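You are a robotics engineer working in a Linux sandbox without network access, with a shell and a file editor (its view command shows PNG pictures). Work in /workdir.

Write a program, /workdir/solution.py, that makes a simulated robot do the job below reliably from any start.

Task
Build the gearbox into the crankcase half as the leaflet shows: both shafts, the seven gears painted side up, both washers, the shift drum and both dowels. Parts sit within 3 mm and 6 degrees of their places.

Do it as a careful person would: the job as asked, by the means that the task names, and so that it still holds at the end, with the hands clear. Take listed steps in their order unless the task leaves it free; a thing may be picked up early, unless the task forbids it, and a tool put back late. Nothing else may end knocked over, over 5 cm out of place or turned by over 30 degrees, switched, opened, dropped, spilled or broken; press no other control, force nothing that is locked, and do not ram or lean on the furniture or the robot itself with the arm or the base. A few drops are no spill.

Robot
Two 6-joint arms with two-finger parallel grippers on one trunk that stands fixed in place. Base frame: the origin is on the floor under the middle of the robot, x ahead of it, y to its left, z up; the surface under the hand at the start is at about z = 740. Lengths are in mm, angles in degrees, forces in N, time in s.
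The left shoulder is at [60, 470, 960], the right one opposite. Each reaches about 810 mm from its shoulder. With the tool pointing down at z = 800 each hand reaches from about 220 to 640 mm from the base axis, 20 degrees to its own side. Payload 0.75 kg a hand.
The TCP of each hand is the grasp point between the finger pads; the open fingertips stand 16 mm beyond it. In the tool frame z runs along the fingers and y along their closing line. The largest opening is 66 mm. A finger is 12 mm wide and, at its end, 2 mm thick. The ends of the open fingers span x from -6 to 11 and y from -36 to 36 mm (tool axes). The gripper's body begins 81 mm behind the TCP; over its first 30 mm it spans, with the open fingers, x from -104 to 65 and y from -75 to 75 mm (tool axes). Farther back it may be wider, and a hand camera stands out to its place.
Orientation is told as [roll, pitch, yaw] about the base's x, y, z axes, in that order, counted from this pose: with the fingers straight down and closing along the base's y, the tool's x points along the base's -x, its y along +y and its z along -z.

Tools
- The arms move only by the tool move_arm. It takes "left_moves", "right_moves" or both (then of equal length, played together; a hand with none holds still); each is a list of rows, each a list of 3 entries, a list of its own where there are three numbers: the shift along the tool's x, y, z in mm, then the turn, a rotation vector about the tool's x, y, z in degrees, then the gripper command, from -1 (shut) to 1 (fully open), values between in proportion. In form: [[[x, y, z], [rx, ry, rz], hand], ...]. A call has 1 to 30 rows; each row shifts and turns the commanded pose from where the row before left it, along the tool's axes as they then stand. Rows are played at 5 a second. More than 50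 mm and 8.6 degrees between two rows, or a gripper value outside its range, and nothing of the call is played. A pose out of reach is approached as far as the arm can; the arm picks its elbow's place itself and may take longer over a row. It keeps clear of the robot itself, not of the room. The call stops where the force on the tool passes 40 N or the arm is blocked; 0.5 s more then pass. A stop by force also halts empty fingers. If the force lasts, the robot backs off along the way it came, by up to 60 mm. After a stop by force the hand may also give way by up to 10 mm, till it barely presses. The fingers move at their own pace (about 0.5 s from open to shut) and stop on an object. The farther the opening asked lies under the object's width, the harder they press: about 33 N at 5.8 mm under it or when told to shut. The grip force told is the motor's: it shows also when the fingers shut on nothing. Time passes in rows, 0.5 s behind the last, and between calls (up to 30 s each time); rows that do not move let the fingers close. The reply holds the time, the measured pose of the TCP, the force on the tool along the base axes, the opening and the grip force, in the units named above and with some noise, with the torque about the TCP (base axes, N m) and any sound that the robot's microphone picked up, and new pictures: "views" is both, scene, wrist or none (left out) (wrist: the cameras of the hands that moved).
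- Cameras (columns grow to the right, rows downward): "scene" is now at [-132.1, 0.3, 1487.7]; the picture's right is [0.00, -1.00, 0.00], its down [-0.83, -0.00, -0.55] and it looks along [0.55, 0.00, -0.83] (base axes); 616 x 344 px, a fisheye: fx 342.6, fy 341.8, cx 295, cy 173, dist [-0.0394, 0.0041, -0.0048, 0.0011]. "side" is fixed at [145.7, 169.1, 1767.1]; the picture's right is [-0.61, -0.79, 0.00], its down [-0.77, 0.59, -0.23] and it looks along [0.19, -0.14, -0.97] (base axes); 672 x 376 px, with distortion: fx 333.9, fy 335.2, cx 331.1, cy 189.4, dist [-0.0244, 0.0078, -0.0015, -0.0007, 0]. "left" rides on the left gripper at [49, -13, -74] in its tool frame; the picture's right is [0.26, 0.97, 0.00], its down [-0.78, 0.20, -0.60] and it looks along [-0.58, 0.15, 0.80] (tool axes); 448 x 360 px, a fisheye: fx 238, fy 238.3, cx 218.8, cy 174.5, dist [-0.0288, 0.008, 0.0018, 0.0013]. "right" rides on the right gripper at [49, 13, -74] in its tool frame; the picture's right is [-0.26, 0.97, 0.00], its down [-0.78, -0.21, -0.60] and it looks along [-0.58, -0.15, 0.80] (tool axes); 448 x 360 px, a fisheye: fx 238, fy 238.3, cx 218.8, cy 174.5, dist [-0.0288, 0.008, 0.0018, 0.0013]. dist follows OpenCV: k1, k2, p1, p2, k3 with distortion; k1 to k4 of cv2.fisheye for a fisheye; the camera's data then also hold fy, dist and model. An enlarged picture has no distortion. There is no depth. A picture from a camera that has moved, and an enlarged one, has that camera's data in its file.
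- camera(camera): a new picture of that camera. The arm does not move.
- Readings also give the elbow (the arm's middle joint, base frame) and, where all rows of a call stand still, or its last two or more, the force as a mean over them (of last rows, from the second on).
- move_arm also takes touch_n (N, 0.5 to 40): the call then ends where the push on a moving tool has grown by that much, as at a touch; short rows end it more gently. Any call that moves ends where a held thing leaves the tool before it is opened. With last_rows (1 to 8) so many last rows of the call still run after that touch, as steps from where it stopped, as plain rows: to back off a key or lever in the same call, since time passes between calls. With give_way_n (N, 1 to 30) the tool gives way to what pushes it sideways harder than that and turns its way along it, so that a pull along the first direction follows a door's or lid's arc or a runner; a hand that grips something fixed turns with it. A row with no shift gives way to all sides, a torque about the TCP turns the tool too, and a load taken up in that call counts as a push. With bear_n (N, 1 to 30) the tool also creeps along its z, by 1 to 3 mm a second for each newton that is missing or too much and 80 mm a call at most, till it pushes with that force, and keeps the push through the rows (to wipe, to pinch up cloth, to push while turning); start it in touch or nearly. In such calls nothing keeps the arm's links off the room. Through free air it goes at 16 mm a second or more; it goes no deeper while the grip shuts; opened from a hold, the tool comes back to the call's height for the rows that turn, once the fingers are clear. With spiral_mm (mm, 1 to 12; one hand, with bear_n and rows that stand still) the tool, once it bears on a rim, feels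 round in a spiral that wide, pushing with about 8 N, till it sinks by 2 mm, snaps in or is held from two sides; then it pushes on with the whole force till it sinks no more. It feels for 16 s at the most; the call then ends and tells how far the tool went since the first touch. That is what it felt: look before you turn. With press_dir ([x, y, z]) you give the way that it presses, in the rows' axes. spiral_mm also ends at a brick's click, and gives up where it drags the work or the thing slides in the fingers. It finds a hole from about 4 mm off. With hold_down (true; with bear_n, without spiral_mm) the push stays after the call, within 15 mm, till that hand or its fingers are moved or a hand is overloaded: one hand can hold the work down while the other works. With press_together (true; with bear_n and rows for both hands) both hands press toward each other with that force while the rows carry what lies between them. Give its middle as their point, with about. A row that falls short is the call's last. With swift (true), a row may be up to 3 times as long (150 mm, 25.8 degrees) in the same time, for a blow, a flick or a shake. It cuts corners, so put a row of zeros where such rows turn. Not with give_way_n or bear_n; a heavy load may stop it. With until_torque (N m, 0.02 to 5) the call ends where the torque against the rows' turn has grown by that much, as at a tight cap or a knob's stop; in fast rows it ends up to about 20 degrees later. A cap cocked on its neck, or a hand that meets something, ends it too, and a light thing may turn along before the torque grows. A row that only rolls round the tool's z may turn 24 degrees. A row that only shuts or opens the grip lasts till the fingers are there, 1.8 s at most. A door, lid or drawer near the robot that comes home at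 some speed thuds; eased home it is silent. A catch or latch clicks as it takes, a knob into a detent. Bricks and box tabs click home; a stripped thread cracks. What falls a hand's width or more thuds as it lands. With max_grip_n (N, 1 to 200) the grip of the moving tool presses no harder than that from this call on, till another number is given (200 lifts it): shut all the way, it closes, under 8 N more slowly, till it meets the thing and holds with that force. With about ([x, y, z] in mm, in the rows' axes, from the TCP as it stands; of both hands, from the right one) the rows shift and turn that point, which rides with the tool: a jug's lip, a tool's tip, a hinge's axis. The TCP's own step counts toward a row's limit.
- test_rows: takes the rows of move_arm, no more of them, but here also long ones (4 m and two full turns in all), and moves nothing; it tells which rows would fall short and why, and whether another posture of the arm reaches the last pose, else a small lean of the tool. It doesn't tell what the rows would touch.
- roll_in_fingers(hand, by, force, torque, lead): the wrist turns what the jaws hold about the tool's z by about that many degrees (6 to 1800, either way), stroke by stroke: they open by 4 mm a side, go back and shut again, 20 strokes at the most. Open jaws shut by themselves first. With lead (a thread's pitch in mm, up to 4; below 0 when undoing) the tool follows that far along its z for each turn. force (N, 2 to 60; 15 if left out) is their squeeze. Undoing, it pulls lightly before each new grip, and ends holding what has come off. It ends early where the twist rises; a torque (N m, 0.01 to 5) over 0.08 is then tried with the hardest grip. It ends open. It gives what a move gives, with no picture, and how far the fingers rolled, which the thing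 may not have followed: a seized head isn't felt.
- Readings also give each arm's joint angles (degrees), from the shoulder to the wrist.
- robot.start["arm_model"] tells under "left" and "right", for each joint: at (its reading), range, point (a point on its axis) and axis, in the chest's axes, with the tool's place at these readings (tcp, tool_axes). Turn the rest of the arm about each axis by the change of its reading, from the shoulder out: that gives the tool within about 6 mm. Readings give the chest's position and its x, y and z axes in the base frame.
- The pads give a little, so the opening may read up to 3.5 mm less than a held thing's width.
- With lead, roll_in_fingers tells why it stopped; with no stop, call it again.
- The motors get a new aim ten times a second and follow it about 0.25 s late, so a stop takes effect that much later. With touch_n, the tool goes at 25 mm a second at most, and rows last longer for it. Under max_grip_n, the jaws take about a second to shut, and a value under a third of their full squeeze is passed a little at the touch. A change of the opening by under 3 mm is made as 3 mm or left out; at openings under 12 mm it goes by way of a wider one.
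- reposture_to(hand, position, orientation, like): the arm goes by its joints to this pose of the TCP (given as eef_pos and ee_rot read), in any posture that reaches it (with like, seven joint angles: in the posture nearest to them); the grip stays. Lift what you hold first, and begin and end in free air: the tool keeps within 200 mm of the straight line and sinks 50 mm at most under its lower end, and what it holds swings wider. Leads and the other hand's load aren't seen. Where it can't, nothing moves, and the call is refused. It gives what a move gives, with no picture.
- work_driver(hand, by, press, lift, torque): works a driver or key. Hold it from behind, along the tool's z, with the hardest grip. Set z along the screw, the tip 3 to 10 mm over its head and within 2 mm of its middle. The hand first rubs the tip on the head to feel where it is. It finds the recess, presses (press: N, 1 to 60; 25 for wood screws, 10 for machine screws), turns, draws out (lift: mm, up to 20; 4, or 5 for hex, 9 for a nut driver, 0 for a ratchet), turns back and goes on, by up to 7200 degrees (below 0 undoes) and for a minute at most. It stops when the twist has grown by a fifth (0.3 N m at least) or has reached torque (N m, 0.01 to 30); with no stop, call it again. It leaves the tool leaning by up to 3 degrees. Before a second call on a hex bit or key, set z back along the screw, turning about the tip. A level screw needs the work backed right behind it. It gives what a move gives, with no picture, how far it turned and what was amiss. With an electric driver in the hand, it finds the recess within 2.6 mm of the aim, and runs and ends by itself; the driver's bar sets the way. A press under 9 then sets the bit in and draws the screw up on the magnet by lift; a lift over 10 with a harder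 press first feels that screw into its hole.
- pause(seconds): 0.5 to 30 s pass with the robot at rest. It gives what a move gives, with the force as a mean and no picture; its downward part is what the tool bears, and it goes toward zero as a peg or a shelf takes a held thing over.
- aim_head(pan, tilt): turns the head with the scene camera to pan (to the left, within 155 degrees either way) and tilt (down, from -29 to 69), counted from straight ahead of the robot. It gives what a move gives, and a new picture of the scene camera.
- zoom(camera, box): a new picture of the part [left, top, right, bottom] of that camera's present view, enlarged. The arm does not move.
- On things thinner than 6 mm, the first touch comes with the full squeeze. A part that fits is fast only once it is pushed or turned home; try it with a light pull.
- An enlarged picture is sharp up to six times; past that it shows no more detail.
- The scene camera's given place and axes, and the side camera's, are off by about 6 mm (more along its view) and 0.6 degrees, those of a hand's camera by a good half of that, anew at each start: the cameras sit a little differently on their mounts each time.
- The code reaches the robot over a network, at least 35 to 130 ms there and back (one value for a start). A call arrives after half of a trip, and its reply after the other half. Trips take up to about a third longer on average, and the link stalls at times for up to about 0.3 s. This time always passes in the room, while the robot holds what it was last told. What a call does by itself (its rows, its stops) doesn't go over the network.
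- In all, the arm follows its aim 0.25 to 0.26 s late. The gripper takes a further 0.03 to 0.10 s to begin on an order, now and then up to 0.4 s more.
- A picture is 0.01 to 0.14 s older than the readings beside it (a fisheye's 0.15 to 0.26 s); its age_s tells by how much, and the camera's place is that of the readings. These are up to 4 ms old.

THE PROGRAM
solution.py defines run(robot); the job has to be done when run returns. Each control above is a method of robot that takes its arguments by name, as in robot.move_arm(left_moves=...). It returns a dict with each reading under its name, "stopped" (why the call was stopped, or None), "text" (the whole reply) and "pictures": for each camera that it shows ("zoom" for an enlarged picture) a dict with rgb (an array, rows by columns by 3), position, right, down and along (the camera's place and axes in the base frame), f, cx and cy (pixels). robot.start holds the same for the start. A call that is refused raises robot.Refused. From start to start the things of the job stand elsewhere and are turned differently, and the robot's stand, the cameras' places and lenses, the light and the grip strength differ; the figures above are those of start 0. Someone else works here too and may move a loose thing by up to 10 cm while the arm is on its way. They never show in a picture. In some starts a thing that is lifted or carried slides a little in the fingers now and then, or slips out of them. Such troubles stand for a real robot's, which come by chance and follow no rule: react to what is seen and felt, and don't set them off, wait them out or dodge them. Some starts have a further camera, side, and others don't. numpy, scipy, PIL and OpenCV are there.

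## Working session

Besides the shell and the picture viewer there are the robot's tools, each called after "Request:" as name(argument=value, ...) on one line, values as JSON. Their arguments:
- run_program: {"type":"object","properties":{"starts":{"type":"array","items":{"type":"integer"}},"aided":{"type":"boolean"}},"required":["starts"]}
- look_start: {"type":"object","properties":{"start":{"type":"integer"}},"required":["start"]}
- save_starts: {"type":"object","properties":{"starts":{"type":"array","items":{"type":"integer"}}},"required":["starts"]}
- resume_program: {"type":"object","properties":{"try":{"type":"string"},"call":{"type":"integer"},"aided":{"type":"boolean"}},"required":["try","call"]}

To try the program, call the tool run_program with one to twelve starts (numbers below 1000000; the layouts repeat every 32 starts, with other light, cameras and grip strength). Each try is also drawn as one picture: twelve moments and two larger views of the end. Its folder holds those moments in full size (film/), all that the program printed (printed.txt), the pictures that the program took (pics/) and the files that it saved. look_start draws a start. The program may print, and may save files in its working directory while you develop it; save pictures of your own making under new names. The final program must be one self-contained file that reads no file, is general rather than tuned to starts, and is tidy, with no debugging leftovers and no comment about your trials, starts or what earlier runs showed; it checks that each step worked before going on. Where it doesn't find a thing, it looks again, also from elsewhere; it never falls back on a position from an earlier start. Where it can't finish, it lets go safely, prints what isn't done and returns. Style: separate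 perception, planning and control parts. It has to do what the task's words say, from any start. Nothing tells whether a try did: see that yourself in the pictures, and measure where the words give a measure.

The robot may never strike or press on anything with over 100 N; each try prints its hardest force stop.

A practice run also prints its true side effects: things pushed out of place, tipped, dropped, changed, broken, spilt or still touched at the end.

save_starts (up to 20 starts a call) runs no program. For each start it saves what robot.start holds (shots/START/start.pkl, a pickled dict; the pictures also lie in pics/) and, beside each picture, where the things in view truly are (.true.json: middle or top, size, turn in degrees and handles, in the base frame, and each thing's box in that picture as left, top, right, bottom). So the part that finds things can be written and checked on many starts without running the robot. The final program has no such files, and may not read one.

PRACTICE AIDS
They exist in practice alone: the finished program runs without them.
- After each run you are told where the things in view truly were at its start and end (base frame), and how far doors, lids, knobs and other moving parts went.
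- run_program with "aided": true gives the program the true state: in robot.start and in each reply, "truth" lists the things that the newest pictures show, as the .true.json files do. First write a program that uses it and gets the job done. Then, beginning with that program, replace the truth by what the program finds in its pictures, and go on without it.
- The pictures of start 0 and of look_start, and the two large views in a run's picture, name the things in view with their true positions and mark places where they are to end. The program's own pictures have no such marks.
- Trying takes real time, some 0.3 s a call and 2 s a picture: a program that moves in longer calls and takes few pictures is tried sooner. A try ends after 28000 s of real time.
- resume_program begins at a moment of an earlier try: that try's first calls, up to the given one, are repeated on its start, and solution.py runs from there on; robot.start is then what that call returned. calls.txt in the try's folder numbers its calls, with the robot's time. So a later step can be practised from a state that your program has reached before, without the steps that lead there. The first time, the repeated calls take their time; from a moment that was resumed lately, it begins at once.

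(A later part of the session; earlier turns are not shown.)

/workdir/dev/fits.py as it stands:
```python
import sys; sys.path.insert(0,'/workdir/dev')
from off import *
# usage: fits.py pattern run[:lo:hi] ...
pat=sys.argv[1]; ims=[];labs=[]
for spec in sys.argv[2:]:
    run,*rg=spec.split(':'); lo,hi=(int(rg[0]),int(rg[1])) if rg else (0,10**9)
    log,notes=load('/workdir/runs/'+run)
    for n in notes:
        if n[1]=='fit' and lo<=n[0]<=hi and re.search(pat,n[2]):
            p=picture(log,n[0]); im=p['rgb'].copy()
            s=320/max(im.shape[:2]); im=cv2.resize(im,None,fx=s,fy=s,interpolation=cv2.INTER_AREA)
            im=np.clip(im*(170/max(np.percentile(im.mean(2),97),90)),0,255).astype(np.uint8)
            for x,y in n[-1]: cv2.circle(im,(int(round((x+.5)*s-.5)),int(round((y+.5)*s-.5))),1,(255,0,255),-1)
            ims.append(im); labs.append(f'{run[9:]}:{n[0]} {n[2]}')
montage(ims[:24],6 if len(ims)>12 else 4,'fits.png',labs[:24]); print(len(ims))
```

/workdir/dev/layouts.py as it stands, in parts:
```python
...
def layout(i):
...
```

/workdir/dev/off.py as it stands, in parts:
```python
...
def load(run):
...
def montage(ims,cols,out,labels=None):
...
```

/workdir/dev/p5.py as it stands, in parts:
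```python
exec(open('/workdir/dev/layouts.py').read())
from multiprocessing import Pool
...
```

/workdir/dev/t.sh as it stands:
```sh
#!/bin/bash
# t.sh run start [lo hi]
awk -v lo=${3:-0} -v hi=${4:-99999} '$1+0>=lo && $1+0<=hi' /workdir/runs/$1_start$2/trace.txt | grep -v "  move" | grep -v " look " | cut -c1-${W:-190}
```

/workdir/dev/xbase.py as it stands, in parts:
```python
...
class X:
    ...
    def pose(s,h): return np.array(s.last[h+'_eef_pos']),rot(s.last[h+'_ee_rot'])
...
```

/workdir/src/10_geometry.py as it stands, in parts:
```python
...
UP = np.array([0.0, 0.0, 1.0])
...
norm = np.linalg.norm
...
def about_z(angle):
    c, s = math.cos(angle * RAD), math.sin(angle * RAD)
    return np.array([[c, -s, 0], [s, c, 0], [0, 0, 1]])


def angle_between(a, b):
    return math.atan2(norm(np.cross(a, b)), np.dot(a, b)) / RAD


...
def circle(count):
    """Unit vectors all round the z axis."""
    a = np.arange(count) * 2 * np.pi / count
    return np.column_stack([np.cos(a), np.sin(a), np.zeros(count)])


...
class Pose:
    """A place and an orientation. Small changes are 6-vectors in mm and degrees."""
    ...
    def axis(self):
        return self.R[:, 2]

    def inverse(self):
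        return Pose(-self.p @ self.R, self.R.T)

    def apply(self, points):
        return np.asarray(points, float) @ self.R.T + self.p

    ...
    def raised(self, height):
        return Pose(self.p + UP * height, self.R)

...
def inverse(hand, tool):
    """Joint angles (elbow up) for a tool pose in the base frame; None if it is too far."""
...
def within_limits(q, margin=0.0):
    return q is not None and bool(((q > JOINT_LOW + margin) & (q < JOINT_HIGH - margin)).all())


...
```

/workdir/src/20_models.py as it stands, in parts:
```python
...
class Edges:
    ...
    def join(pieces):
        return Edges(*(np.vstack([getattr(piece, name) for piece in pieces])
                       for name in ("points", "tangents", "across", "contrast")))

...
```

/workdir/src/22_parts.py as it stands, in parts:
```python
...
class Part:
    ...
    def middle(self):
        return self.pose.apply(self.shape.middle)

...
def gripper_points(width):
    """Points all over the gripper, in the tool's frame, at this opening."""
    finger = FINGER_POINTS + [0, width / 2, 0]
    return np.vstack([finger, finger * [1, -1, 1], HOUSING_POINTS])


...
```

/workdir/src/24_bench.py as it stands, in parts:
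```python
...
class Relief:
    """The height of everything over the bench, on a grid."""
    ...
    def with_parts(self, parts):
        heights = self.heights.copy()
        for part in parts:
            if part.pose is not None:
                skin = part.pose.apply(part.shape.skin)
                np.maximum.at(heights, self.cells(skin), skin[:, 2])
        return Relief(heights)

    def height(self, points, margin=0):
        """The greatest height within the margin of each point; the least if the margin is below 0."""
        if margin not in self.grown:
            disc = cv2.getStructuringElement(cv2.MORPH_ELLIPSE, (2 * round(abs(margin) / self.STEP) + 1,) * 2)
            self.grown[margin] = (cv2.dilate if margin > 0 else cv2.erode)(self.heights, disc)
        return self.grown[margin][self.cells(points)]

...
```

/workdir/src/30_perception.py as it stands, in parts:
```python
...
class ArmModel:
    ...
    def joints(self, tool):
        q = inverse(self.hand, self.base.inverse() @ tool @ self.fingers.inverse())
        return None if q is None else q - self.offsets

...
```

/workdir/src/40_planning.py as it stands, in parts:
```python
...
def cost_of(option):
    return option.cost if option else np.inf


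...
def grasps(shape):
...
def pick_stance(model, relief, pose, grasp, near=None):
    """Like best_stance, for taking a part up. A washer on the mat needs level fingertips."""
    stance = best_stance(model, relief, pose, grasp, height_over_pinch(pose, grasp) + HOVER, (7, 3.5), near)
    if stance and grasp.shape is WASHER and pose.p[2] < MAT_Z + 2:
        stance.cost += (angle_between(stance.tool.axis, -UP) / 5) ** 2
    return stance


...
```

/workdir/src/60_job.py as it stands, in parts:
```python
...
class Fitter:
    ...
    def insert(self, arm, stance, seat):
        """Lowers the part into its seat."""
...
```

View /workdir/view/a.png

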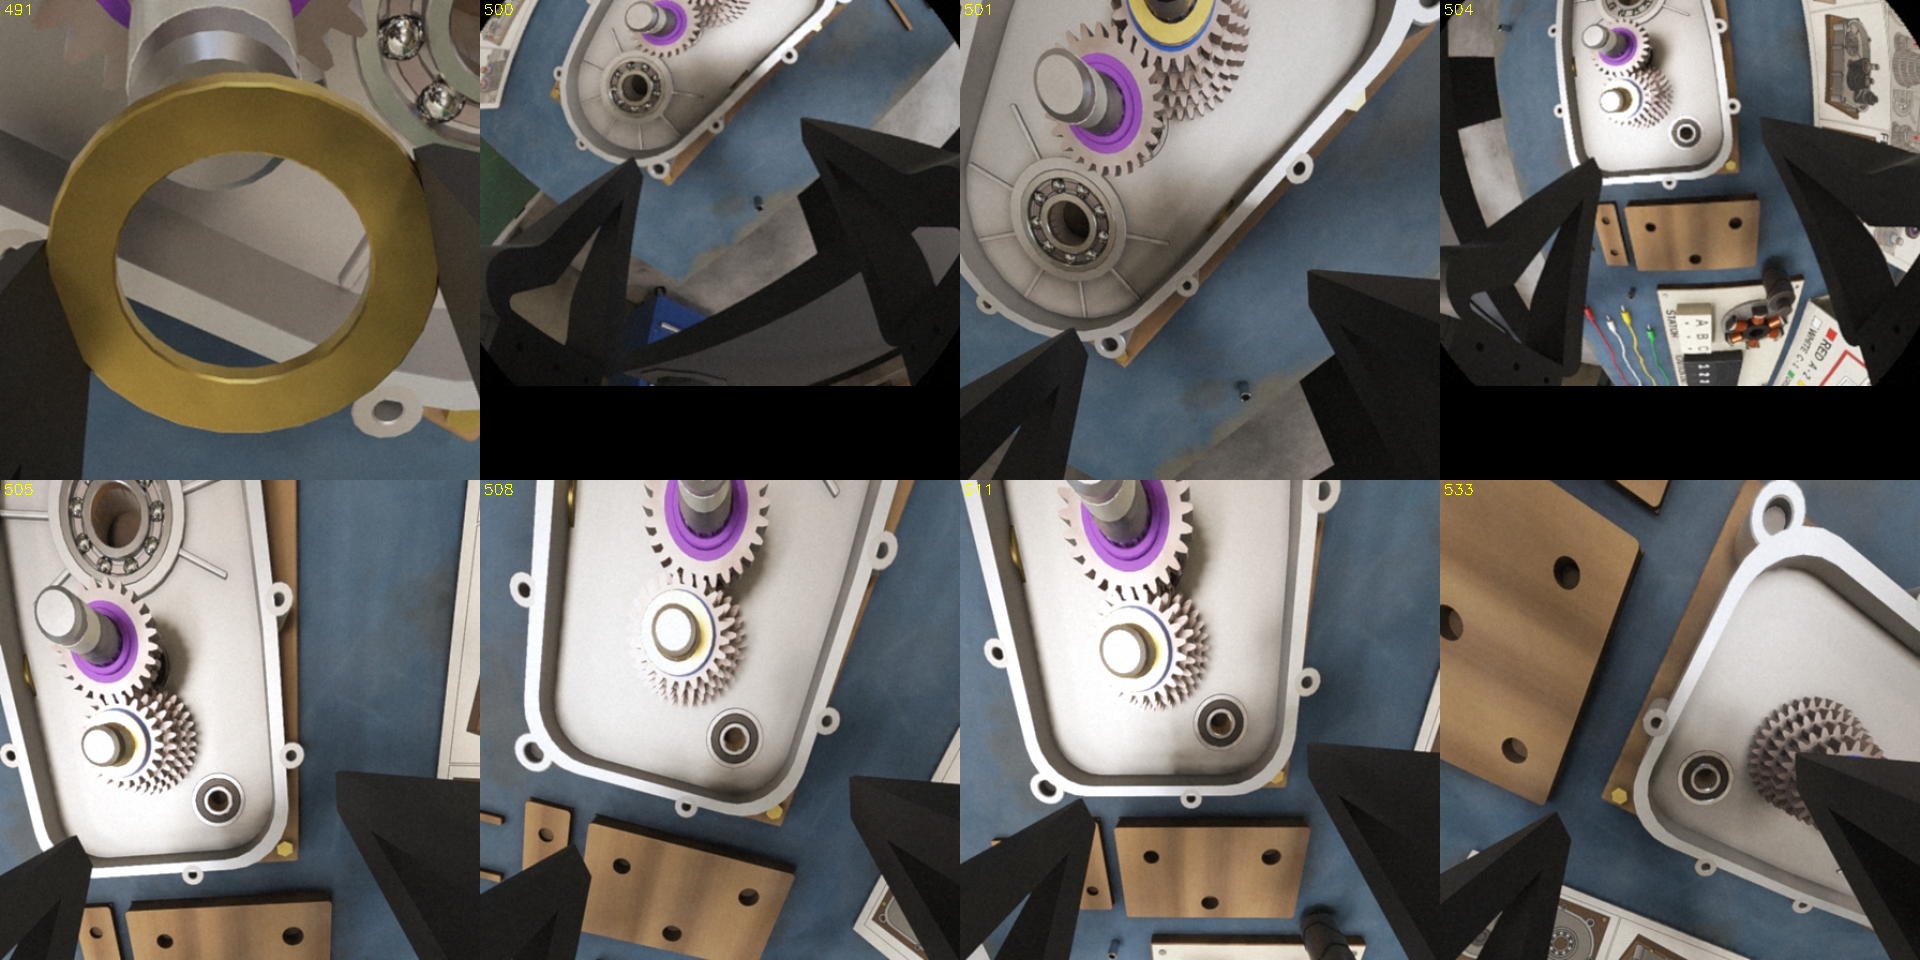

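```bash
cd /workdir; cat > dev/slips.py <<'EOF'
import sys; sys.path.insert(0,'/workdir/dev')
from off import *
for d in sorted(sum((glob.glob('/workdir/runs/'+p+'*') for p in sys.argv[1:]),[])):
    if not os.path.exists(d+'/log.pkl'): continue
    log,notes=pickle.load(open(d+'/log.pkl','rb')); hold={}; n=0; out=[]
    for i,(name,k,r) in enumerate(log):
        if 'left_width' not in r: continue
        for h in ('left','right'):
            w=r[h+'_width']; rows=k.get(h+'_moves')
            if rows:
                if rows[-1][2]<-0.99 and h not in hold and w>2: hold[h]=(w,r['time_s'],r[h+'_eef_pos'],i); n+=1; continue
                if rows[-1][2]>-0.99 and h in hold: del hold[h]
            if h in hold and (abs(w-hold[h][0])>0.45 or 'left the tool' in (r.get('stopped') or '')):
                out.append(f"   hold#{n} call {i} {h} w0 {hold[h][0]} w {w} grip {r[h+'_grip_force']} dt {r['time_s']-hold[h][1]:.1f} moved {np.array(r[h+'_eef_pos'])-hold[h][2]} {(r.get('stopped') or '')[:18]} {'THUD' if 'thud' in r['text'] else ''}")
                hold[h]=(w,)+hold[h][1:]
                if w<2: del hold[h]
    print(d[-11:],n,'holds'); print('\n'.join(out))
EOF
python3 dev/slips.py 01[0-7] | grep -v '^$' | cut -c1-150
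```

```text
/010_start0 0 holds
/011_start0 10 holds
/012_start0 0 holds
/012_start1 0 holds
012_start32 0 holds
/013_start0 7 holds
   hold#7 call 244 right w0 26.2 w 0.0 grip 19.4 dt 2.6 moved [  4.8   8.9 111.7] stopped in row 7 ( 
013_start18 7 holds
   hold#7 call 252 right w0 26.2 w 0.0 grip 17.6 dt 2.1 moved [-0.5  0.3 86.5] stopped in row 5 ( 
013_start28 7 holds
/013_start6 7 holds
/014_start0 10 holds
   hold#4 call 119 right w0 39.5 w 17.0 grip 0.0 dt 3.1 moved [-1.3 -0.1 43.9]  
014_start20 11 holds
   hold#7 call 183 right w0 28.9 w 0.0 grip 25.7 dt 3.4 moved [ 5.6 -1.7 44.8]  
   hold#8 call 197 right w0 30.0 w 27.0 grip 8.3 dt 2.8 moved [ 4.2 -1.6 40.7]  
014_start24 8 holds
   hold#3 call 92 right w0 30.6 w 14.7 grip 0.1 dt 2.8 moved [-1.5  3.4 41.1]  
   hold#4 call 107 right w0 26.5 w 0.0 grip 16.3 dt 3.7 moved [-1.7 -1.5 41.7] stopped in row 5 ( 
   hold#8 call 202 right w0 40.2 w 22.1 grip 0.1 dt 2.7 moved [-0.9 -0.7 42.2]  
   hold#8 call 203 right w0 22.1 w 0.0 grip 19.7 dt 4.0 moved [15.7 15.1 46.3]  
014_start30 10 holds
   hold#5 call 143 right w0 26.5 w 0.0 grip 0.0 dt 3.5 moved [-4.   1.3 40.3] stopped in row 5 ( 
   hold#6 call 160 right w0 39.4 w 17.9 grip 0.0 dt 3.2 moved [-2.6  0.1 43.4]  
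/014_start4 8 holds
   hold#2 call 63 right w0 37.5 w 4.0 grip 0.1 dt 3.8 moved [-0.7  2.3 43.3]  
   hold#4 call 127 right w0 26.0 w 0.0 grip 18.1 dt 2.4 moved [-0.7 -0.7 45. ] stopped in row 5 ( 
   hold#8 call 219 right w0 31.0 w 12.5 grip 0.1 dt 2.9 moved [ 2.8 -4.3 42.6]  
/014_start8 10 holds
015_start10 0 holds
015_start11 0 holds
015_start12 0 holds
015_start13 0 holds
015_start14 0 holds
015_start16 0 holds
015_start17 0 holds
/015_start2 0 holds
015_start25 0 holds
015_start26 0 holds
/015_start3 0 holds
/015_start4 0 holds
/016_start0 17 holds
   hold#4 call 158 left w0 48.2 w 0.0 grip 25.8 dt 2.5 moved [  0.1   1.1 137.8] stopped in row 7 ( 
   hold#5 call 175 left w0 48.2 w 0.0 grip 22.5 dt 2.4 moved [ -0.3   0.6 109.7] stopped in row 6 ( 
   hold#7 call 220 left w0 41.5 w 0.0 grip 26.1 dt 2.2 moved [ -1.5   1.2 110.4] stopped in row 6 ( 
016_start18 14 holds
   hold#12 call 437 right w0 40.0 w 0.0 grip 18.5 dt 2.5 moved [ -1.6  -0.5 123.4] stopped in row 6 ( 
/016_start2 13 holds
016_start22 17 holds
016_start24 6 holds
   hold#6 call 248 left w0 34.5 w 0.0 grip 19.5 dt 3.1 moved [ 10.2 -18.7 168.5] stopped in row 10  THUD
/016_start7 14 holds
017_start33 13 holds
   hold#13 call 492 right w0 26.1 w 25.3 grip 33.5 dt 15.9 moved [168.7 266.  154.4]  
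   hold#13 call 493 right w0 25.3 w 0.0 grip 18.6 dt 17.3 moved [168.5 265.7 154.3] stopped in row 1 ( 
017_start38 12 holds
   hold#1 call 65 right w0 16.2 w 17.1 grip 1.3 dt 4.4 moved [ 0.7  0.2 14.4]  
   hold#1 call 66 right w0 17.1 w 16.1 grip 33.5 dt 5.5 moved [ 3.1 -1.6 20.5]  
   hold#6 call 284 left w0 34.3 w 0.0 grip 24.2 dt 9.9 moved [ 105.9 -228.6  165.6] stopped in row 8 ( THUD
   hold#10 call 399 left w0 39.5 w 0.0 grip 25.8 dt 3.0 moved [-0.6 -0.8 69.8] stopped in row 7 ( 
017_start40 18 holds
017_start49 16 holds
017_start51 14 holds
```

```bash
cd /workdir; awk '$1+0>=468 && $1+0<=497' runs/017_start38/trace.txt | grep -v " look " | cut -c1-180 | head -60; grep -E "found.*(washer|drum)" runs/017_start38/trace.txt;  python3 dev/fits.py "washer" 017_start38:468:545
```

```text
 468     move 1 [  0.19 -37.35 864.79] miss [-0.72 -0.75 -1.6 ] F [1.4 1.6 5. ] lead [-0.02  0.01 -0.67  0.06  0.32 -0.25] w 26.1
 468 down 1.6 [-1.19 -1.34 -1.62] [1.4 1.6 5. ]
 470     move 4 [  0.8  -37.03 901.28] miss [-0.51 -0.32  3.1 ] F [-11.7 -12.8  -3.2] lead [-0.01 -1.11 -0.45  0.02 -0.02  0.06] w 33.1
 473 seated countershaft's washer 39 49 0.58 [-0.84  0.08  0.94] [-0.  0.  1.]
 473 plan main shaft's washer right 2.2 0.1 lean 0 0 ('via', array([-137.35,  -20.  ,  740.  ]))
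 474     move 10 [-133.03 -164.84  798.11] miss [ 0.05 -2.41 -1.78] F [1.4 1.5 3.5] lead [ 0.02 -0.28  0.29 -0.26 -0.39  0.02] w 66.0
 476 measure main shaft's washer 87 87 73 88 0.9 [-130.97 -167.03  739.74] [ 0. -0.  1.] moved [-0.47  0.21 -0.28]
 477     move 1 [-132.69 -167.74  776.81] miss [-1.08  0.25 -0.98] F [-0.1  1.4  3.7] lead [-0.13 -0.16  0.12 -0.01 -0.24 -0.13] w 41.0
 478     move 1 [-133.56 -167.89  763.99] miss [ 0.01  0.68 -0.95] F [1.1 1.3 3.5] lead [ 0.21  0.01 -0.09  0.01 -0.18  0.24] w 41.0
 479     move 1 [-134.36 -167.76  762.9 ] miss [ 0.93  0.7  -1.41] F [-6.  -9.7  7.5] lead [ 0.08  0.23 -0.76  0.18 -0.27 -0.03] w 41.2
 480     move 1 [-134.17 -167.56  762.9 ] miss [ 0.72  0.52 -2.51] F [-6.4 -6.5 11.7] lead [-0.1   0.43 -0.64 -0.04 -0.44 -0.26] w 41.6
 481     move 1 [-134.07 -167.45  762.81] miss [ 0.63  0.41 -2.41] F [-7.8 -8.8 15.4] lead [-0.12  0.59 -0.58  0.09 -0.34 -0.35] w 41.6
 482     move 1 [-134.07 -167.53  762.83] miss [-0.    0.08 -0.01] F [2.1 1.6 5.8] lead [-0.02 -1.04 -0.23  0.15 -0.08 -0.32] w 41.4
 482 at part 6.8 [ 0.59  0.54 -6.79] [2.1 1.6 5.8]
 482 TROUBLE main shaft's washer the fingers met something on their way down
 483     move 9 [-135.63 -168.27  856.42] miss [1.56 0.74 4.88] F [ 0.5 -1.3 -6.1] lead [-0.15 -2.39 -0.81  0.11  0.38 -0.56] w 41.0
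 484 comb [-133.   -210.    753.25] 440 225 0.0027231857610262866 right
 485     move 3 [-100.89 -192.26  955.67] miss [ 0.49 -0.17  2.94] F [-5.7 -4.1 -2.8] lead [-0.25 -0.75 -0.62 -0.02  0.15 -0.1 ] w 66.0
 487     sighting 0.9 [-129.98 -165.76  740.02] [0. 0. 1.]
 487 found main shaft's washer [-129.98 -165.76  740.02] [0. 0. 1.]
 487 plan main shaft's washer right 6.2 0.1 lean 0 0 ('via', array([-137.35,  -20.  ,  740.  ]))
 488     move 6 [-132.02 -162.79  798.34] miss [-0.46 -2.95 -2.02] F [1.4 2.2 3.5] lead [-0.08 -0.41  0.46  0.01 -0.41 -0.19] w 66.0
 490 measure main shaft's washer 86 86 72 86 0.9 [-130.78 -167.17  740.1 ] [-0.  0.  1.] moved [-0.8  -1.41  0.08]
 491     move 1 [-133.39 -167.12  777.62] miss [-0.23 -0.45 -1.44] F [1.6 2.1 3.9] lead [-0.27 -0.2   0.19  0.04 -0.25 -0.2 ] w 41.0
 492     move 1 [-132.94 -167.07  765.21] miss [-0.46 -0.26 -1.77] F [1.  1.6 4. ] lead [-0.12 -0.13  0.35  0.09 -0.56 -0.08] w 41.0
 493     move 1 [-133.35 -167.66  763.2 ] miss [ 0.09  0.51 -0.49] F [ 0.4 -0.9  9.1] lead [ 0.02 -0.07  0.15  0.03 -0.41  0.08] w 41.2
 494     move 1 [-133.26 -167.56  763.2 ] miss [-0.01  0.4  -2.5 ] F [-3.5 -4.2 10.5] lead [ 0.04  0.2  -0.25  0.05 -0.71 -0.03] w 41.4
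 495     move 1 [-133.27 -167.34  763.11] miss [ 0.01  0.19 -2.4 ] F [-5.4 -5.4 12.9] lead [ 0.03  0.39 -0.26  0.09 -0.51 -0.06] w 41.6
 496     move 1 [-133.18 -167.34  763.11] miss [-0.1  0.  -0. ] F [ 0.2 -0.3  5.6] lead [-0.1  -1.16  0.07  0.03 -0.28 -0.22] w 41.5
 496 at part 6.7 [-0.1   0.19 -6.71] [ 0.2 -0.3  5.6]
 496 TROUBLE main shaft's washer the fingers met something on their way down
 497     move 9 [-134.61 -169.88  856.02] miss [1.43 2.54 5.28] F [-0.3  0.  -6.1] lead [-0.11 -2.29 -0.98  0.11  0.46 -0.22] w 41.0
  14 found shift drum [-180.47 -171.53  740.05] [-0.01  0.    1.  ]
  14 found countershaft's washer [-177.37 -249.39  740.04] [ 0. -0.  1.]
  14 found main shaft's washer [-130.5  -167.24  740.02] [ 0. -0.  1.]
 487 found main shaft's washer [-129.98 -165.76  740.02] [0. 0. 1.]
 501 found main shaft's washer [-130.15 -165.81  740.02] [0. 0. 1.]
 517 found main shaft's washer [-129.99 -165.69  740.02] [0. 0. 1.]
 530 found main shaft's washer [-130.22 -165.8   740.02] [0. 0. 1.]
6
```

View /workdir/view/fits.png

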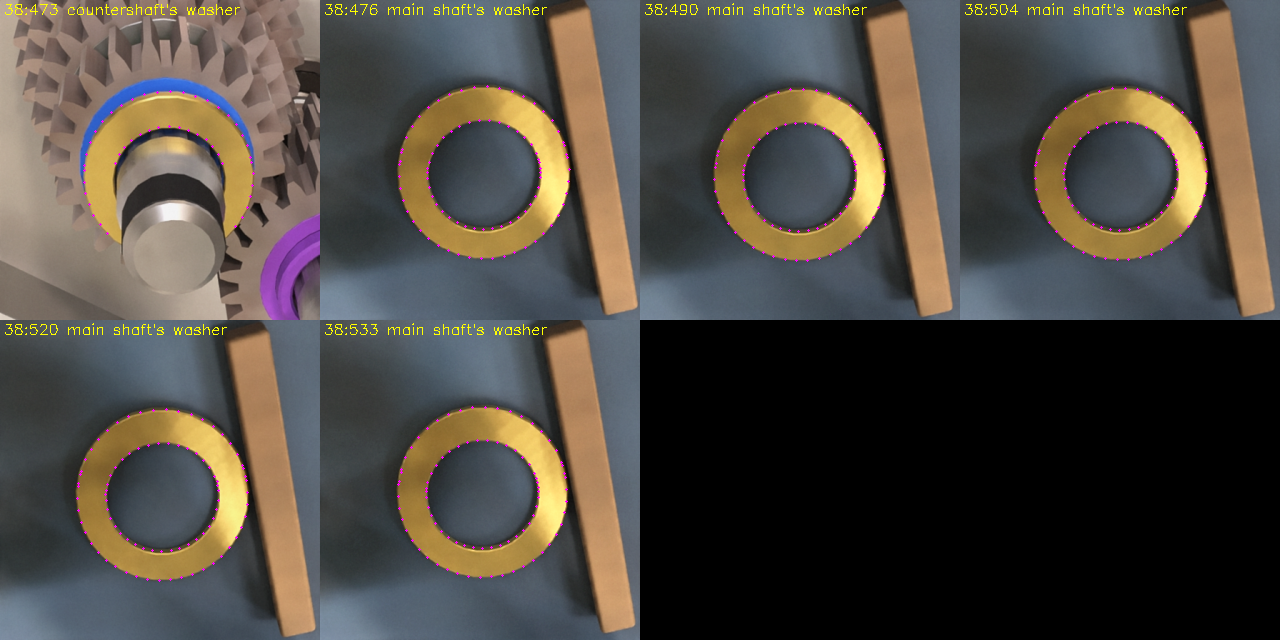

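```bash
cd /workdir; cat > dev/map.py <<'EOF'
exec(open('/workdir/dev/layouts.py').read())
ims=[]
for i in map(int,sys.argv[1:]):
    O,bench,parts,models=layout(i); H=bench.with_parts(parts).heights
    im=cv2.applyColorMap(np.clip((H-735)*2,0,255).astype(np.uint8),cv2.COLORMAP_TURBO)[:,:,::-1].copy()
    def px(p): c=(np.array(p[:2])-Relief.CORNER)/Relief.STEP; return (int(c[1]),int(c[0]))
    for m in models:
        for r in (600,): cv2.circle(im,px(m.foot.p),int(r/1.25),(255,255,255),1)
        cv2.circle(im,px(m.foot.p),5,(255,255,255),-1)
    im=im[::-1,::-1].copy(); Hh,Ww=im.shape[:2]
    for p in parts:
        if p.pose is not None: x,y=px(p.middle); cv2.putText(im,p.name.replace("shaft's ",'')[:3]+p.name.split()[-1][:1],(Ww-x+8,Hh-y-8),0,0.45,(255,255,255),1)
    ims.append(im[60:620,280:930]); print(i,'O',O,[(p.name,p.middle.round()) for p in parts if p.pose is not None and p.middle[0]>90],'missing',[p.name for p in parts if p.pose is None])
montage(ims,3,'map.png',sys.argv[1:])
EOF
python3 dev/map.py 5 10 12 23 29 31
```

```text
5 O [465.   33.8   0. ] [('red gear', array([118., 197., 748.])), ('blue gear', array([128.,  64., 748.]))] missing []
10 O [465.  -66.2   0. ] [('red gear', array([129., 222., 748.])), ('orange gear', array([107., 121., 748.])), ('left dowel', array([121., -59., 750.]))] missing []
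12 O [465.   33.8   0. ] [('red gear', array([ 94., 239., 748.])), ('shift drum', array([ 148., -106.,  757.])), ('right dowel', array([ 136., -273.,  750.]))] missing []
23 O [ 465.  -166.2    0. ] [('red gear', array([ 99., 188., 748.]))] missing []
29 O [465.   33.8   0. ] [('red gear', array([ 93., 214., 748.])), ('left dowel', array([124., -14., 750.]))] missing []
31 O [465.   33.8   0. ] [('purple gear', array([121., 149., 748.]))] missing []
```

View /workdir/view/map.png

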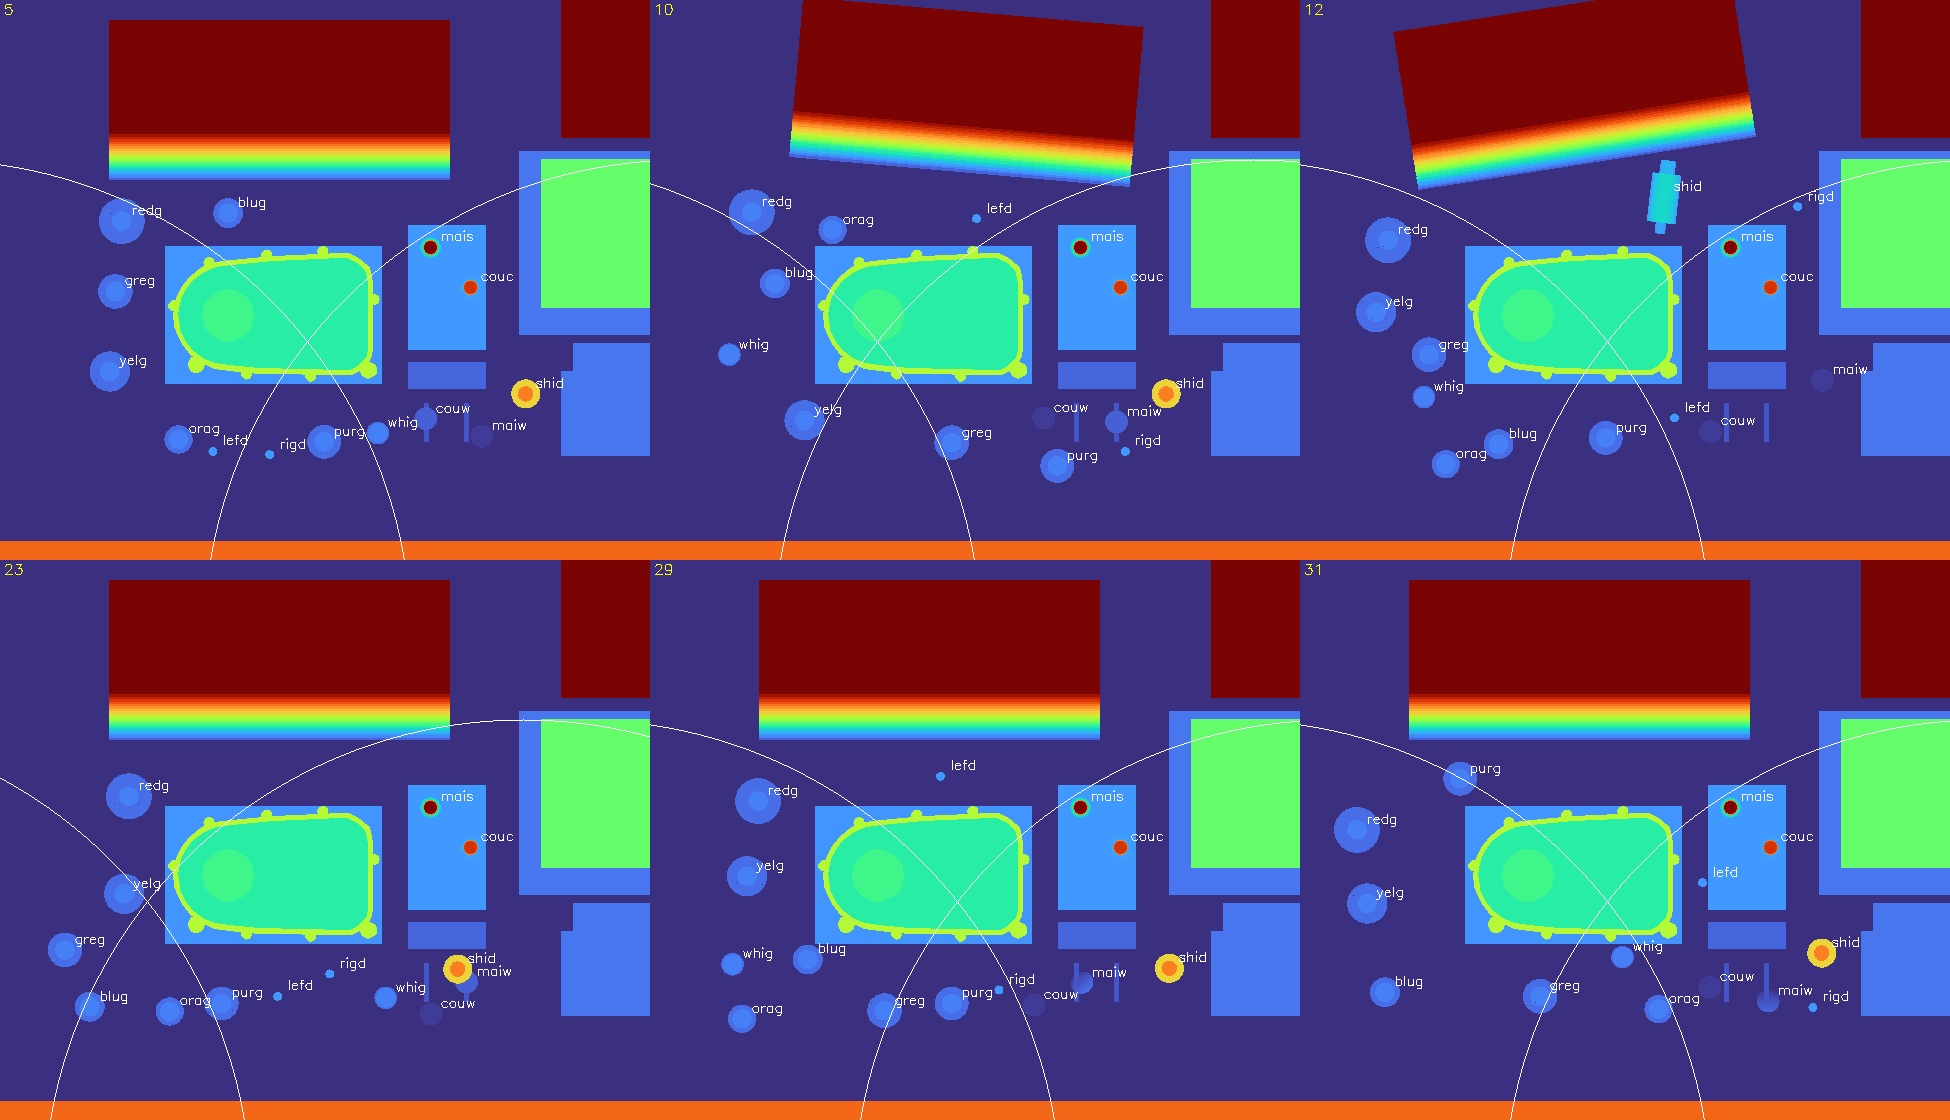

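```bash
cd /workdir; cat > dev/p6.py <<'EOF'
exec(open('/workdir/dev/layouts.py').read())
def report(i,name):
    O,bench,parts,models=layout(i); part=[p for p in parts if p.name==name][0]; k=parts.index(part)
    for stage in ('start','turn'):
        if stage=='turn':
            for p in parts[:k]: p.pose=p.seat.pose
        relief=bench.with_parts([p for p in parts if p is not part]); out=[]
        for m in models:
            for g in grasps(part.shape):
                tilt=round(angle_between(g.held.axis,-UP)*np.sign(g.held.axis[0]))
                s=pick_stance(m,relief,part.pose,g); free=pick_stance(m,Relief(np.zeros_like(relief.heights)),part.pose,g)
                if free: out.append(f"{m.hand[0]}{tilt}:{free.cost:.1f}/{cost_of(s):.1f}")
        print(i,name,stage,'d',[round(norm((part.middle-m.foot.p)[:2])) for m in models],' '.join(out))
for a in sys.argv[1:]:
    i,n=a.split(':'); report(int(i),n)
EOF
python3 dev/p6.py "5:blue gear" "10:orange gear" "12:shift drum" "23:red gear" "29:left dowel" "31:left dowel"; grep -l leaflet shots/*/pics/*.true.json | cut -d/ -f2 | sort -nu | tr '\n' ' '
```

```text
5 blue gear start d [650, 779] l-20:0.8/inf l20:1.1/inf l-26:0.7/inf l26:1.0/inf l-32:0.9/inf l32:1.2/inf l-38:1.4/inf l-44:2.1/inf l40:1.8/inf l-50:2.9/inf l48:2.7/inf l-56:3.7/inf l56:3.7/inf
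5 blue gear turn d [650, 779] l-20:0.8/inf l20:1.1/inf l-26:0.7/inf l26:1.0/inf l-32:0.9/inf l32:1.2/inf l-38:1.4/inf l-44:2.1/inf l40:1.8/inf l-50:2.9/inf l48:2.7/inf l-56:3.7/inf l56:3.7/inf
10 orange gear start d [659, 733] l-26:0.7/inf l26:1.0/inf l-32:0.9/inf l32:1.2/inf l-38:1.4/inf l-44:2.1/inf l40:1.8/inf l-50:2.9/inf l48:2.7/inf l-56:3.7/inf l56:3.7/inf
10 orange gear turn d [659, 733] l-26:0.7/inf l26:1.0/inf l-32:0.9/inf l32:1.2/inf l-38:1.4/inf l-44:2.1/inf l40:1.8/inf l-50:2.9/inf l48:2.7/inf l-56:3.7/inf l56:3.7/inf
12 shift drum start d [774, 681] 
12 shift drum turn d [774, 681] 
23 red gear start d [674, 704] l-32:1.0/1.1 l32:1.4/1.4 l-38:1.4/1.5 l-44:2.1/2.1 l40:1.8/1.9 l-50:2.9/3.0 l48:2.7/inf l-56:3.8/4.6 l56:3.8/inf r-44:2.1/inf r-50:3.0/inf r48:2.8/inf r-56:4.2/inf r56:4.3/inf
23 red gear turn d [674, 704] l-32:1.0/1.1 l32:1.4/1.4 l-38:1.4/1.5 l-44:2.1/2.1 l40:1.8/1.9 l-50:2.9/3.0 l48:2.7/inf l-56:3.8/4.6 l56:3.8/inf r-44:2.1/inf r-50:3.0/inf r48:2.8/inf r-56:4.2/inf r56:4.3/inf
29 left dowel start d [695, 721] l-38:1.5/inf l-44:2.0/inf l40:1.9/inf l-50:2.8/inf l48:2.7/inf l-56:3.9/inf l56:3.9/inf
29 left dowel turn d [695, 721] l-38:1.5/inf l-44:2.0/inf l40:1.9/inf l-50:2.8/inf l48:2.7/inf l-56:3.9/inf l56:3.9/inf
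31 left dowel start d [711, 529] l-44:2.1/inf l-50:2.9/inf l48:2.8/inf l-56:4.1/inf l56:4.1/inf r0:0.0/inf r-7:0.0/inf r7:0.1/inf r-14:0.2/inf r14:0.2/inf r-20:0.3/inf r20:0.4/inf r-26:0.7/inf r26:0.7/inf r-32:1.2/inf r32:1.1/inf r-38:1.6/inf r-44:2.1/inf r40:1.7/inf r-50:2.7/inf r48:2.4/inf r-56:3.4/inf r56:3.3/inf
31 left dowel turn d [711, 529] l-44:2.1/inf l-50:2.9/inf l48:2.8/inf l-56:4.1/inf l56:4.1/inf r0:0.0/inf r-7:0.0/inf r7:0.1/inf r-14:0.2/inf r14:0.2/inf r-20:0.3/inf r20:0.4/inf r-26:0.7/inf r26:0.7/inf r-32:1.2/inf r32:1.1/inf r-38:1.6/inf r-44:2.1/inf r40:1.7/inf r-50:2.7/inf r48:2.4/inf r-56:3.4/inf r56:3.3/inf
11 12 16 
```

```bash
cd /workdir; cat > dev/p7.py <<'EOF'
exec(open('/workdir/dev/layouts.py').read())
def report(i,name):
    O,bench,parts,models=layout(i); part=[p for p in parts if p.name==name][0]; k=parts.index(part)
    for p in parts[:k]: p.pose=p.seat.pose
    relief=bench.with_parts([p for p in parts if p is not part]); res=[]
    for m in models:
        for g in grasps(part.shape):
            tilt=round(angle_between(g.held.axis,-UP)*np.sign(g.held.axis[0]))
            for spin in range(0,360,5):
                tool=part.pose@Pose(R=about_z(spin))@g.held.inverse(); q=m.joints(tool)
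                if not within_limits(q,2): continue
                P=gripper_points(min(66,g.width+7)); W=tool.apply(P); d=relief.height(W)-W[:,2]; j=d.argmax()
                up=within_limits(m.joints(tool.raised(50)),2)
                res.append((d[j],m.hand,tilt,spin,up,P[j].round(),W[j].round(),q.round()))
    res.sort(key=lambda r:r[0]); print(i,name,len(res))
    for r in res[:5]: print('  ',round(r[0],1),*r[1:])
for a in sys.argv[1:]:
    i,n=a.split(':'); report(int(i),n)
EOF
python3 dev/p7.py "5:blue gear" "10:orange gear" "23:red gear" "29:left dowel" "31:left dowel"
```

```text
5 blue gear 169
   8.2 left -56 280 True [-15. -52. -44.] [ 71.  91. 794.] [  22.   64.   61.   73.   47. -108.]
   10.0 left -50 280 True [ -8. -52. -44.] [ 71.  90. 792.] [ 23.  63.  59.  63.  46. -98.]
   11.1 left -20 315 True [ 28. -45. -44.] [ 66.  63. 791.] [ 34.  64.  44.   5.  53. -14.]
   11.1 left -20 320 True [ 28. -45. -44.] [ 66.  57. 791.] [34. 64. 44.  2. 52. -7.]
   11.1 left -20 325 True [ 28. -45. -44.] [ 67.  52. 791.] [35. 64. 45.  0. 52. -0.]
10 orange gear 134
   15.2 left -38 310 True [  9. -23.  12.] [ 87. 110. 744.] [ 36.  56.  67.  23.  22. -32.]
   15.4 left -26 315 True [ 28. -50. -44.] [ 38. 119. 787.] [ 38.  61.  51.   5.  42. -10.]
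   15.7 left 40 130 True [-5. 23. 12.] [ 87. 110. 743.] [ 36.  55.  70.  30.  18. 140.]
   16.2 left -26 310 True [  9. -24.  14.] [ 86. 109. 743.] [ 37.  62.  50.   8.  43. -17.]
   16.3 left -56 305 True [  9. -23.  12.] [ 87. 110. 743.] [  33.   56.   79.  115.   20. -129.]
23 red gear 98
   -1.2 left -32 300 True [ 8. 32. 16.] [126. 206. 741.] [ 38.  63.  50.  18.  39. -33.]
   -1.2 left -32 305 True [ 8. 32. 16.] [124. 208. 741.] [ 39.  62.  51.  14.  36. -25.]
   -1.2 left -32 310 True [ 8. 32. 16.] [122. 210. 741.] [ 40.  62.  52.   9.  35. -16.]
   -1.2 left -32 315 True [ 8. 32. 16.] [120. 212. 741.] [41. 61. 53.  4. 34. -7.]
   -1.2 left -32 320 True [ 8. 32. 16.] [118. 214. 741.] [42. 61. 53. -2. 34.  3.]
29 left dowel 48
   28.9 left -44 295 True [ 65. -20. -72.] [ 63.  71. 773.] [ 34.  64.  52.  42.  32. -61.]
   28.9 left -44 300 True [ 65. -12. -72.] [ 62.  69. 773.] [ 35.  62.  55.  39.  27. -54.]
   30.4 left -38 305 True [ 32. -75. -81.] [ 17.   9. 811.] [ 37.  64.  49.  21.  32. -32.]
   30.4 left -38 310 True [ 32. -75. -81.] [ 15.  -1. 811.] [ 38.  63.  51.  15.  30. -22.]
   30.5 left -38 325 True [ 32. -75. -81.] [ 16. -29. 811.] [42. 62. 52. -9. 28. 13.]
31 left dowel 840
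   2.7 right 0 90 True [ 9.  9. 10.] [ -18. -161.  758.] [ 42.  49.  69.   0.  62. -48.]
   3.4 right -20 90 True [10.  9.  9.] [ -18. -162.  757.] [ 35.  43.  85.  24.  43. -71.]
   3.5 right -7 90 True [ 9.  9. 10.] [ -18. -161.  757.] [ 40.  46.  75.   7.  54. -54.]
   4.2 right -26 90 True [10.  9.  9.] [ -18. -161.  756.] [ 33.  42.  88.  35.  40. -82.]
   4.4 right -14 90 True [ 9.  9. 10.] [ -18. -161.  756.] [ 37.  44.  81.  15.  48. -62.]
```

```bash
cd /workdir; dev/t.sh 017 40 290 345; echo; dev/t.sh 017 49 560 616; echo;  dev/t.sh 017 40 578 600
```

```text
 290 seated yellow gear 38 41 0.51 [-0.58 -0.02  0.38] [-0. -0.  1.]
 290 plan green gear left 0.1 0.0 lean 7 7 ('via', array([-130.,  225.,  740.]))
 296 measure green gear 73 84 147 177 1.19 [ 16.28 229.27 740.25] [ 0. -0.  1.] moved [0.61 0.86 0.15]
 303 at part -3.3 [0.5  0.05 3.26] [-14.1  11.2   2.9]
 304 gripped 41.8 [0.16 0.13 3.18] [-8.   5.2  3.6]
 307 held green gear 122 177 shift [0.71 0.01 0.36] turn [-0.37 -0.18  0.04] w 41.8
 307 TROUBLE holding it sits badly in the fingers
 311 held green gear 125 177 shift [ 0.11  0.07 -0.07] turn [-0.08  0.16  0.01] w 41.8
 311 TROUBLE holding it sits badly in the fingers
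 315 held green gear 125 177 shift [-0.03 -0.04  0.07] turn [-0.03 -0.06  0.  ] w 41.8
 315 TROUBLE holding it sits badly in the fingers
 316 TROUBLE green gear it sits badly in the fingers
 319 plan green gear right 0.9 0.7 lean 26 26 
 325 measure green gear 16 84 37 177 0.45 [-140.17  209.01  766.99] [-0.02  0.01  1.  ] moved [-11.69 -15.19   0.25]
 325 TROUBLE green gear it is not where it was seen
 327 comb [-133.    180.    752.59] 376 225 0.19129850551722638 right
 330     sighting 0.71 [-124.08  220.06  740.01] [-0.  0.  1.]
 330 found green gear [-124.08  220.06  740.01] [-0.  0.  1.]
 330 plan green gear right 0.9 0.7 lean 26 26 
 333 measure green gear 74 84 139 177 1.3 [-124.82  220.29  739.92] [ 0. -0.  1.] moved [-0.74  0.24 -0.09]
 339 at part 0.8 [-0.16 -1.85 -0.81] [-0.1  2.7  5.9]
 340 gripped 41.4 [-1.92 -0.53 -0.6 ] [ -3.8 -10.4   3.6]
 344 held green gear 110 166 shift [-1.89  0.01 -0.81] turn [-0.07 -0.35  0.03] w 41.4
 344 replanned 0.7 [-0.03  0.48 -0.99  0.16 -0.23  0.  ]

 562 seated left dowel 91 113 0.38 [-0.18  0.28  1.95] [0. 0. 1.]
 562 plan right dowel right 2.0 1.1 lean 32 32 
 568 measure right dowel 74 97 72 109 0.99 [ 114.27 -100.36  739.53] [ 0.01 -0.    1.  ] moved [-1.36  0.16 -0.48]
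 573 at part -0.1 [-0.09  0.06  0.15] [-14.8  -9.5   5.2]
 574 gripped 8.7 [ 0.24 -0.07  1.57] [-13.   -9.    4.4]
 578 held right dowel 86 93 shift [ 3.46  0.12 -1.9 ] turn [ 0.2  -0.12  0.13] w 8.7
 578 TROUBLE holding it sits badly in the fingers
 582 held right dowel 91 96 shift [ 0.08  0.02 -0.16] turn [0.13 0.11 0.08] w 8.7
 582 TROUBLE holding it sits badly in the fingers
 586 held right dowel 89 94 shift [ 0.03 -0.11 -0.06] turn [0.08 0.02 0.05] w 8.7
 586 TROUBLE holding it sits badly in the fingers
 590 held right dowel 92 93 shift [-0.31 -0.37  0.22] turn [ 0.34 -0.24  0.21] w 8.7
 590 replanned 1.1 [-0.23 -0.06  0.31 -0.24  0.4   0.  ]
 601 TROUBLE right dowel it sits badly in the fingers
 603 plan right dowel right 0.0 0.0 lean 0 0 
 606 measure right dowel 50 97 111 113 0.95 [-176.27 -156.16  740.82] [-0. -0.  1.] moved [-0.22  3.84  0.82]
 611 at part -1.6 [-0.02  0.43  1.64] [0.8 0.1 4.5]
 612 gripped 8.7 [-0.12  0.55  1.96] [-0.6 -0.9  3.5]
 615 held right dowel 67 84 shift [ 1.41  0.06 -1.36] turn [ 0.07 -0.4   0.  ] w 8.7
 615 replanned 0.0 [ 0.83  0.85 -3.35 -0.32  0.35  0.  ]

 581 seated main shaft's washer 37 37 0.47 [-0.13  0.6   1.27] [-0.  0.  1.]
 581 plan shift drum right 0.0 0.0 lean 1 0 
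 584 measure shift drum 89 180 82 283 0.83 [-140.55 -314.13  740.6 ] [-0.02  0.02  1.  ] moved [-0.08  0.12  0.52]
 584 TROUBLE shift drum it is not where it was seen
 586 comb [-133.   -320.    754.72] 387 225 0.007690886180343536 right
 589     sighting 0.36 [ -11.75 -377.4   754.72] [-0.34 -0.03  0.94]
 589     sighting 0.31 [ -11.83 -360.2   755.  ] [-0.34 -0.21  0.92]
 589 comb [ -93.   -225.    755.71] 28 28 0.004923153138365617 right
 592     sighting 0.46 [-138.31 -310.75  740.16] [-0.01  0.03  1.  ]
 592 found shift drum [-138.31 -310.75  740.16] [-0.01  0.03  1.  ]
 592 plan shift drum right 0.1 0.0 lean 2 0 
 595 measure shift drum 114 181 163 283 0.97 [-142.37 -315.51  741.29] [0.01 0.02 1.  ] moved [-4.06 -4.77  1.13]
 600 at part 0.4 [ 1.63  0.08 -0.4 ] [-6.4 -0.5  2.8]
```

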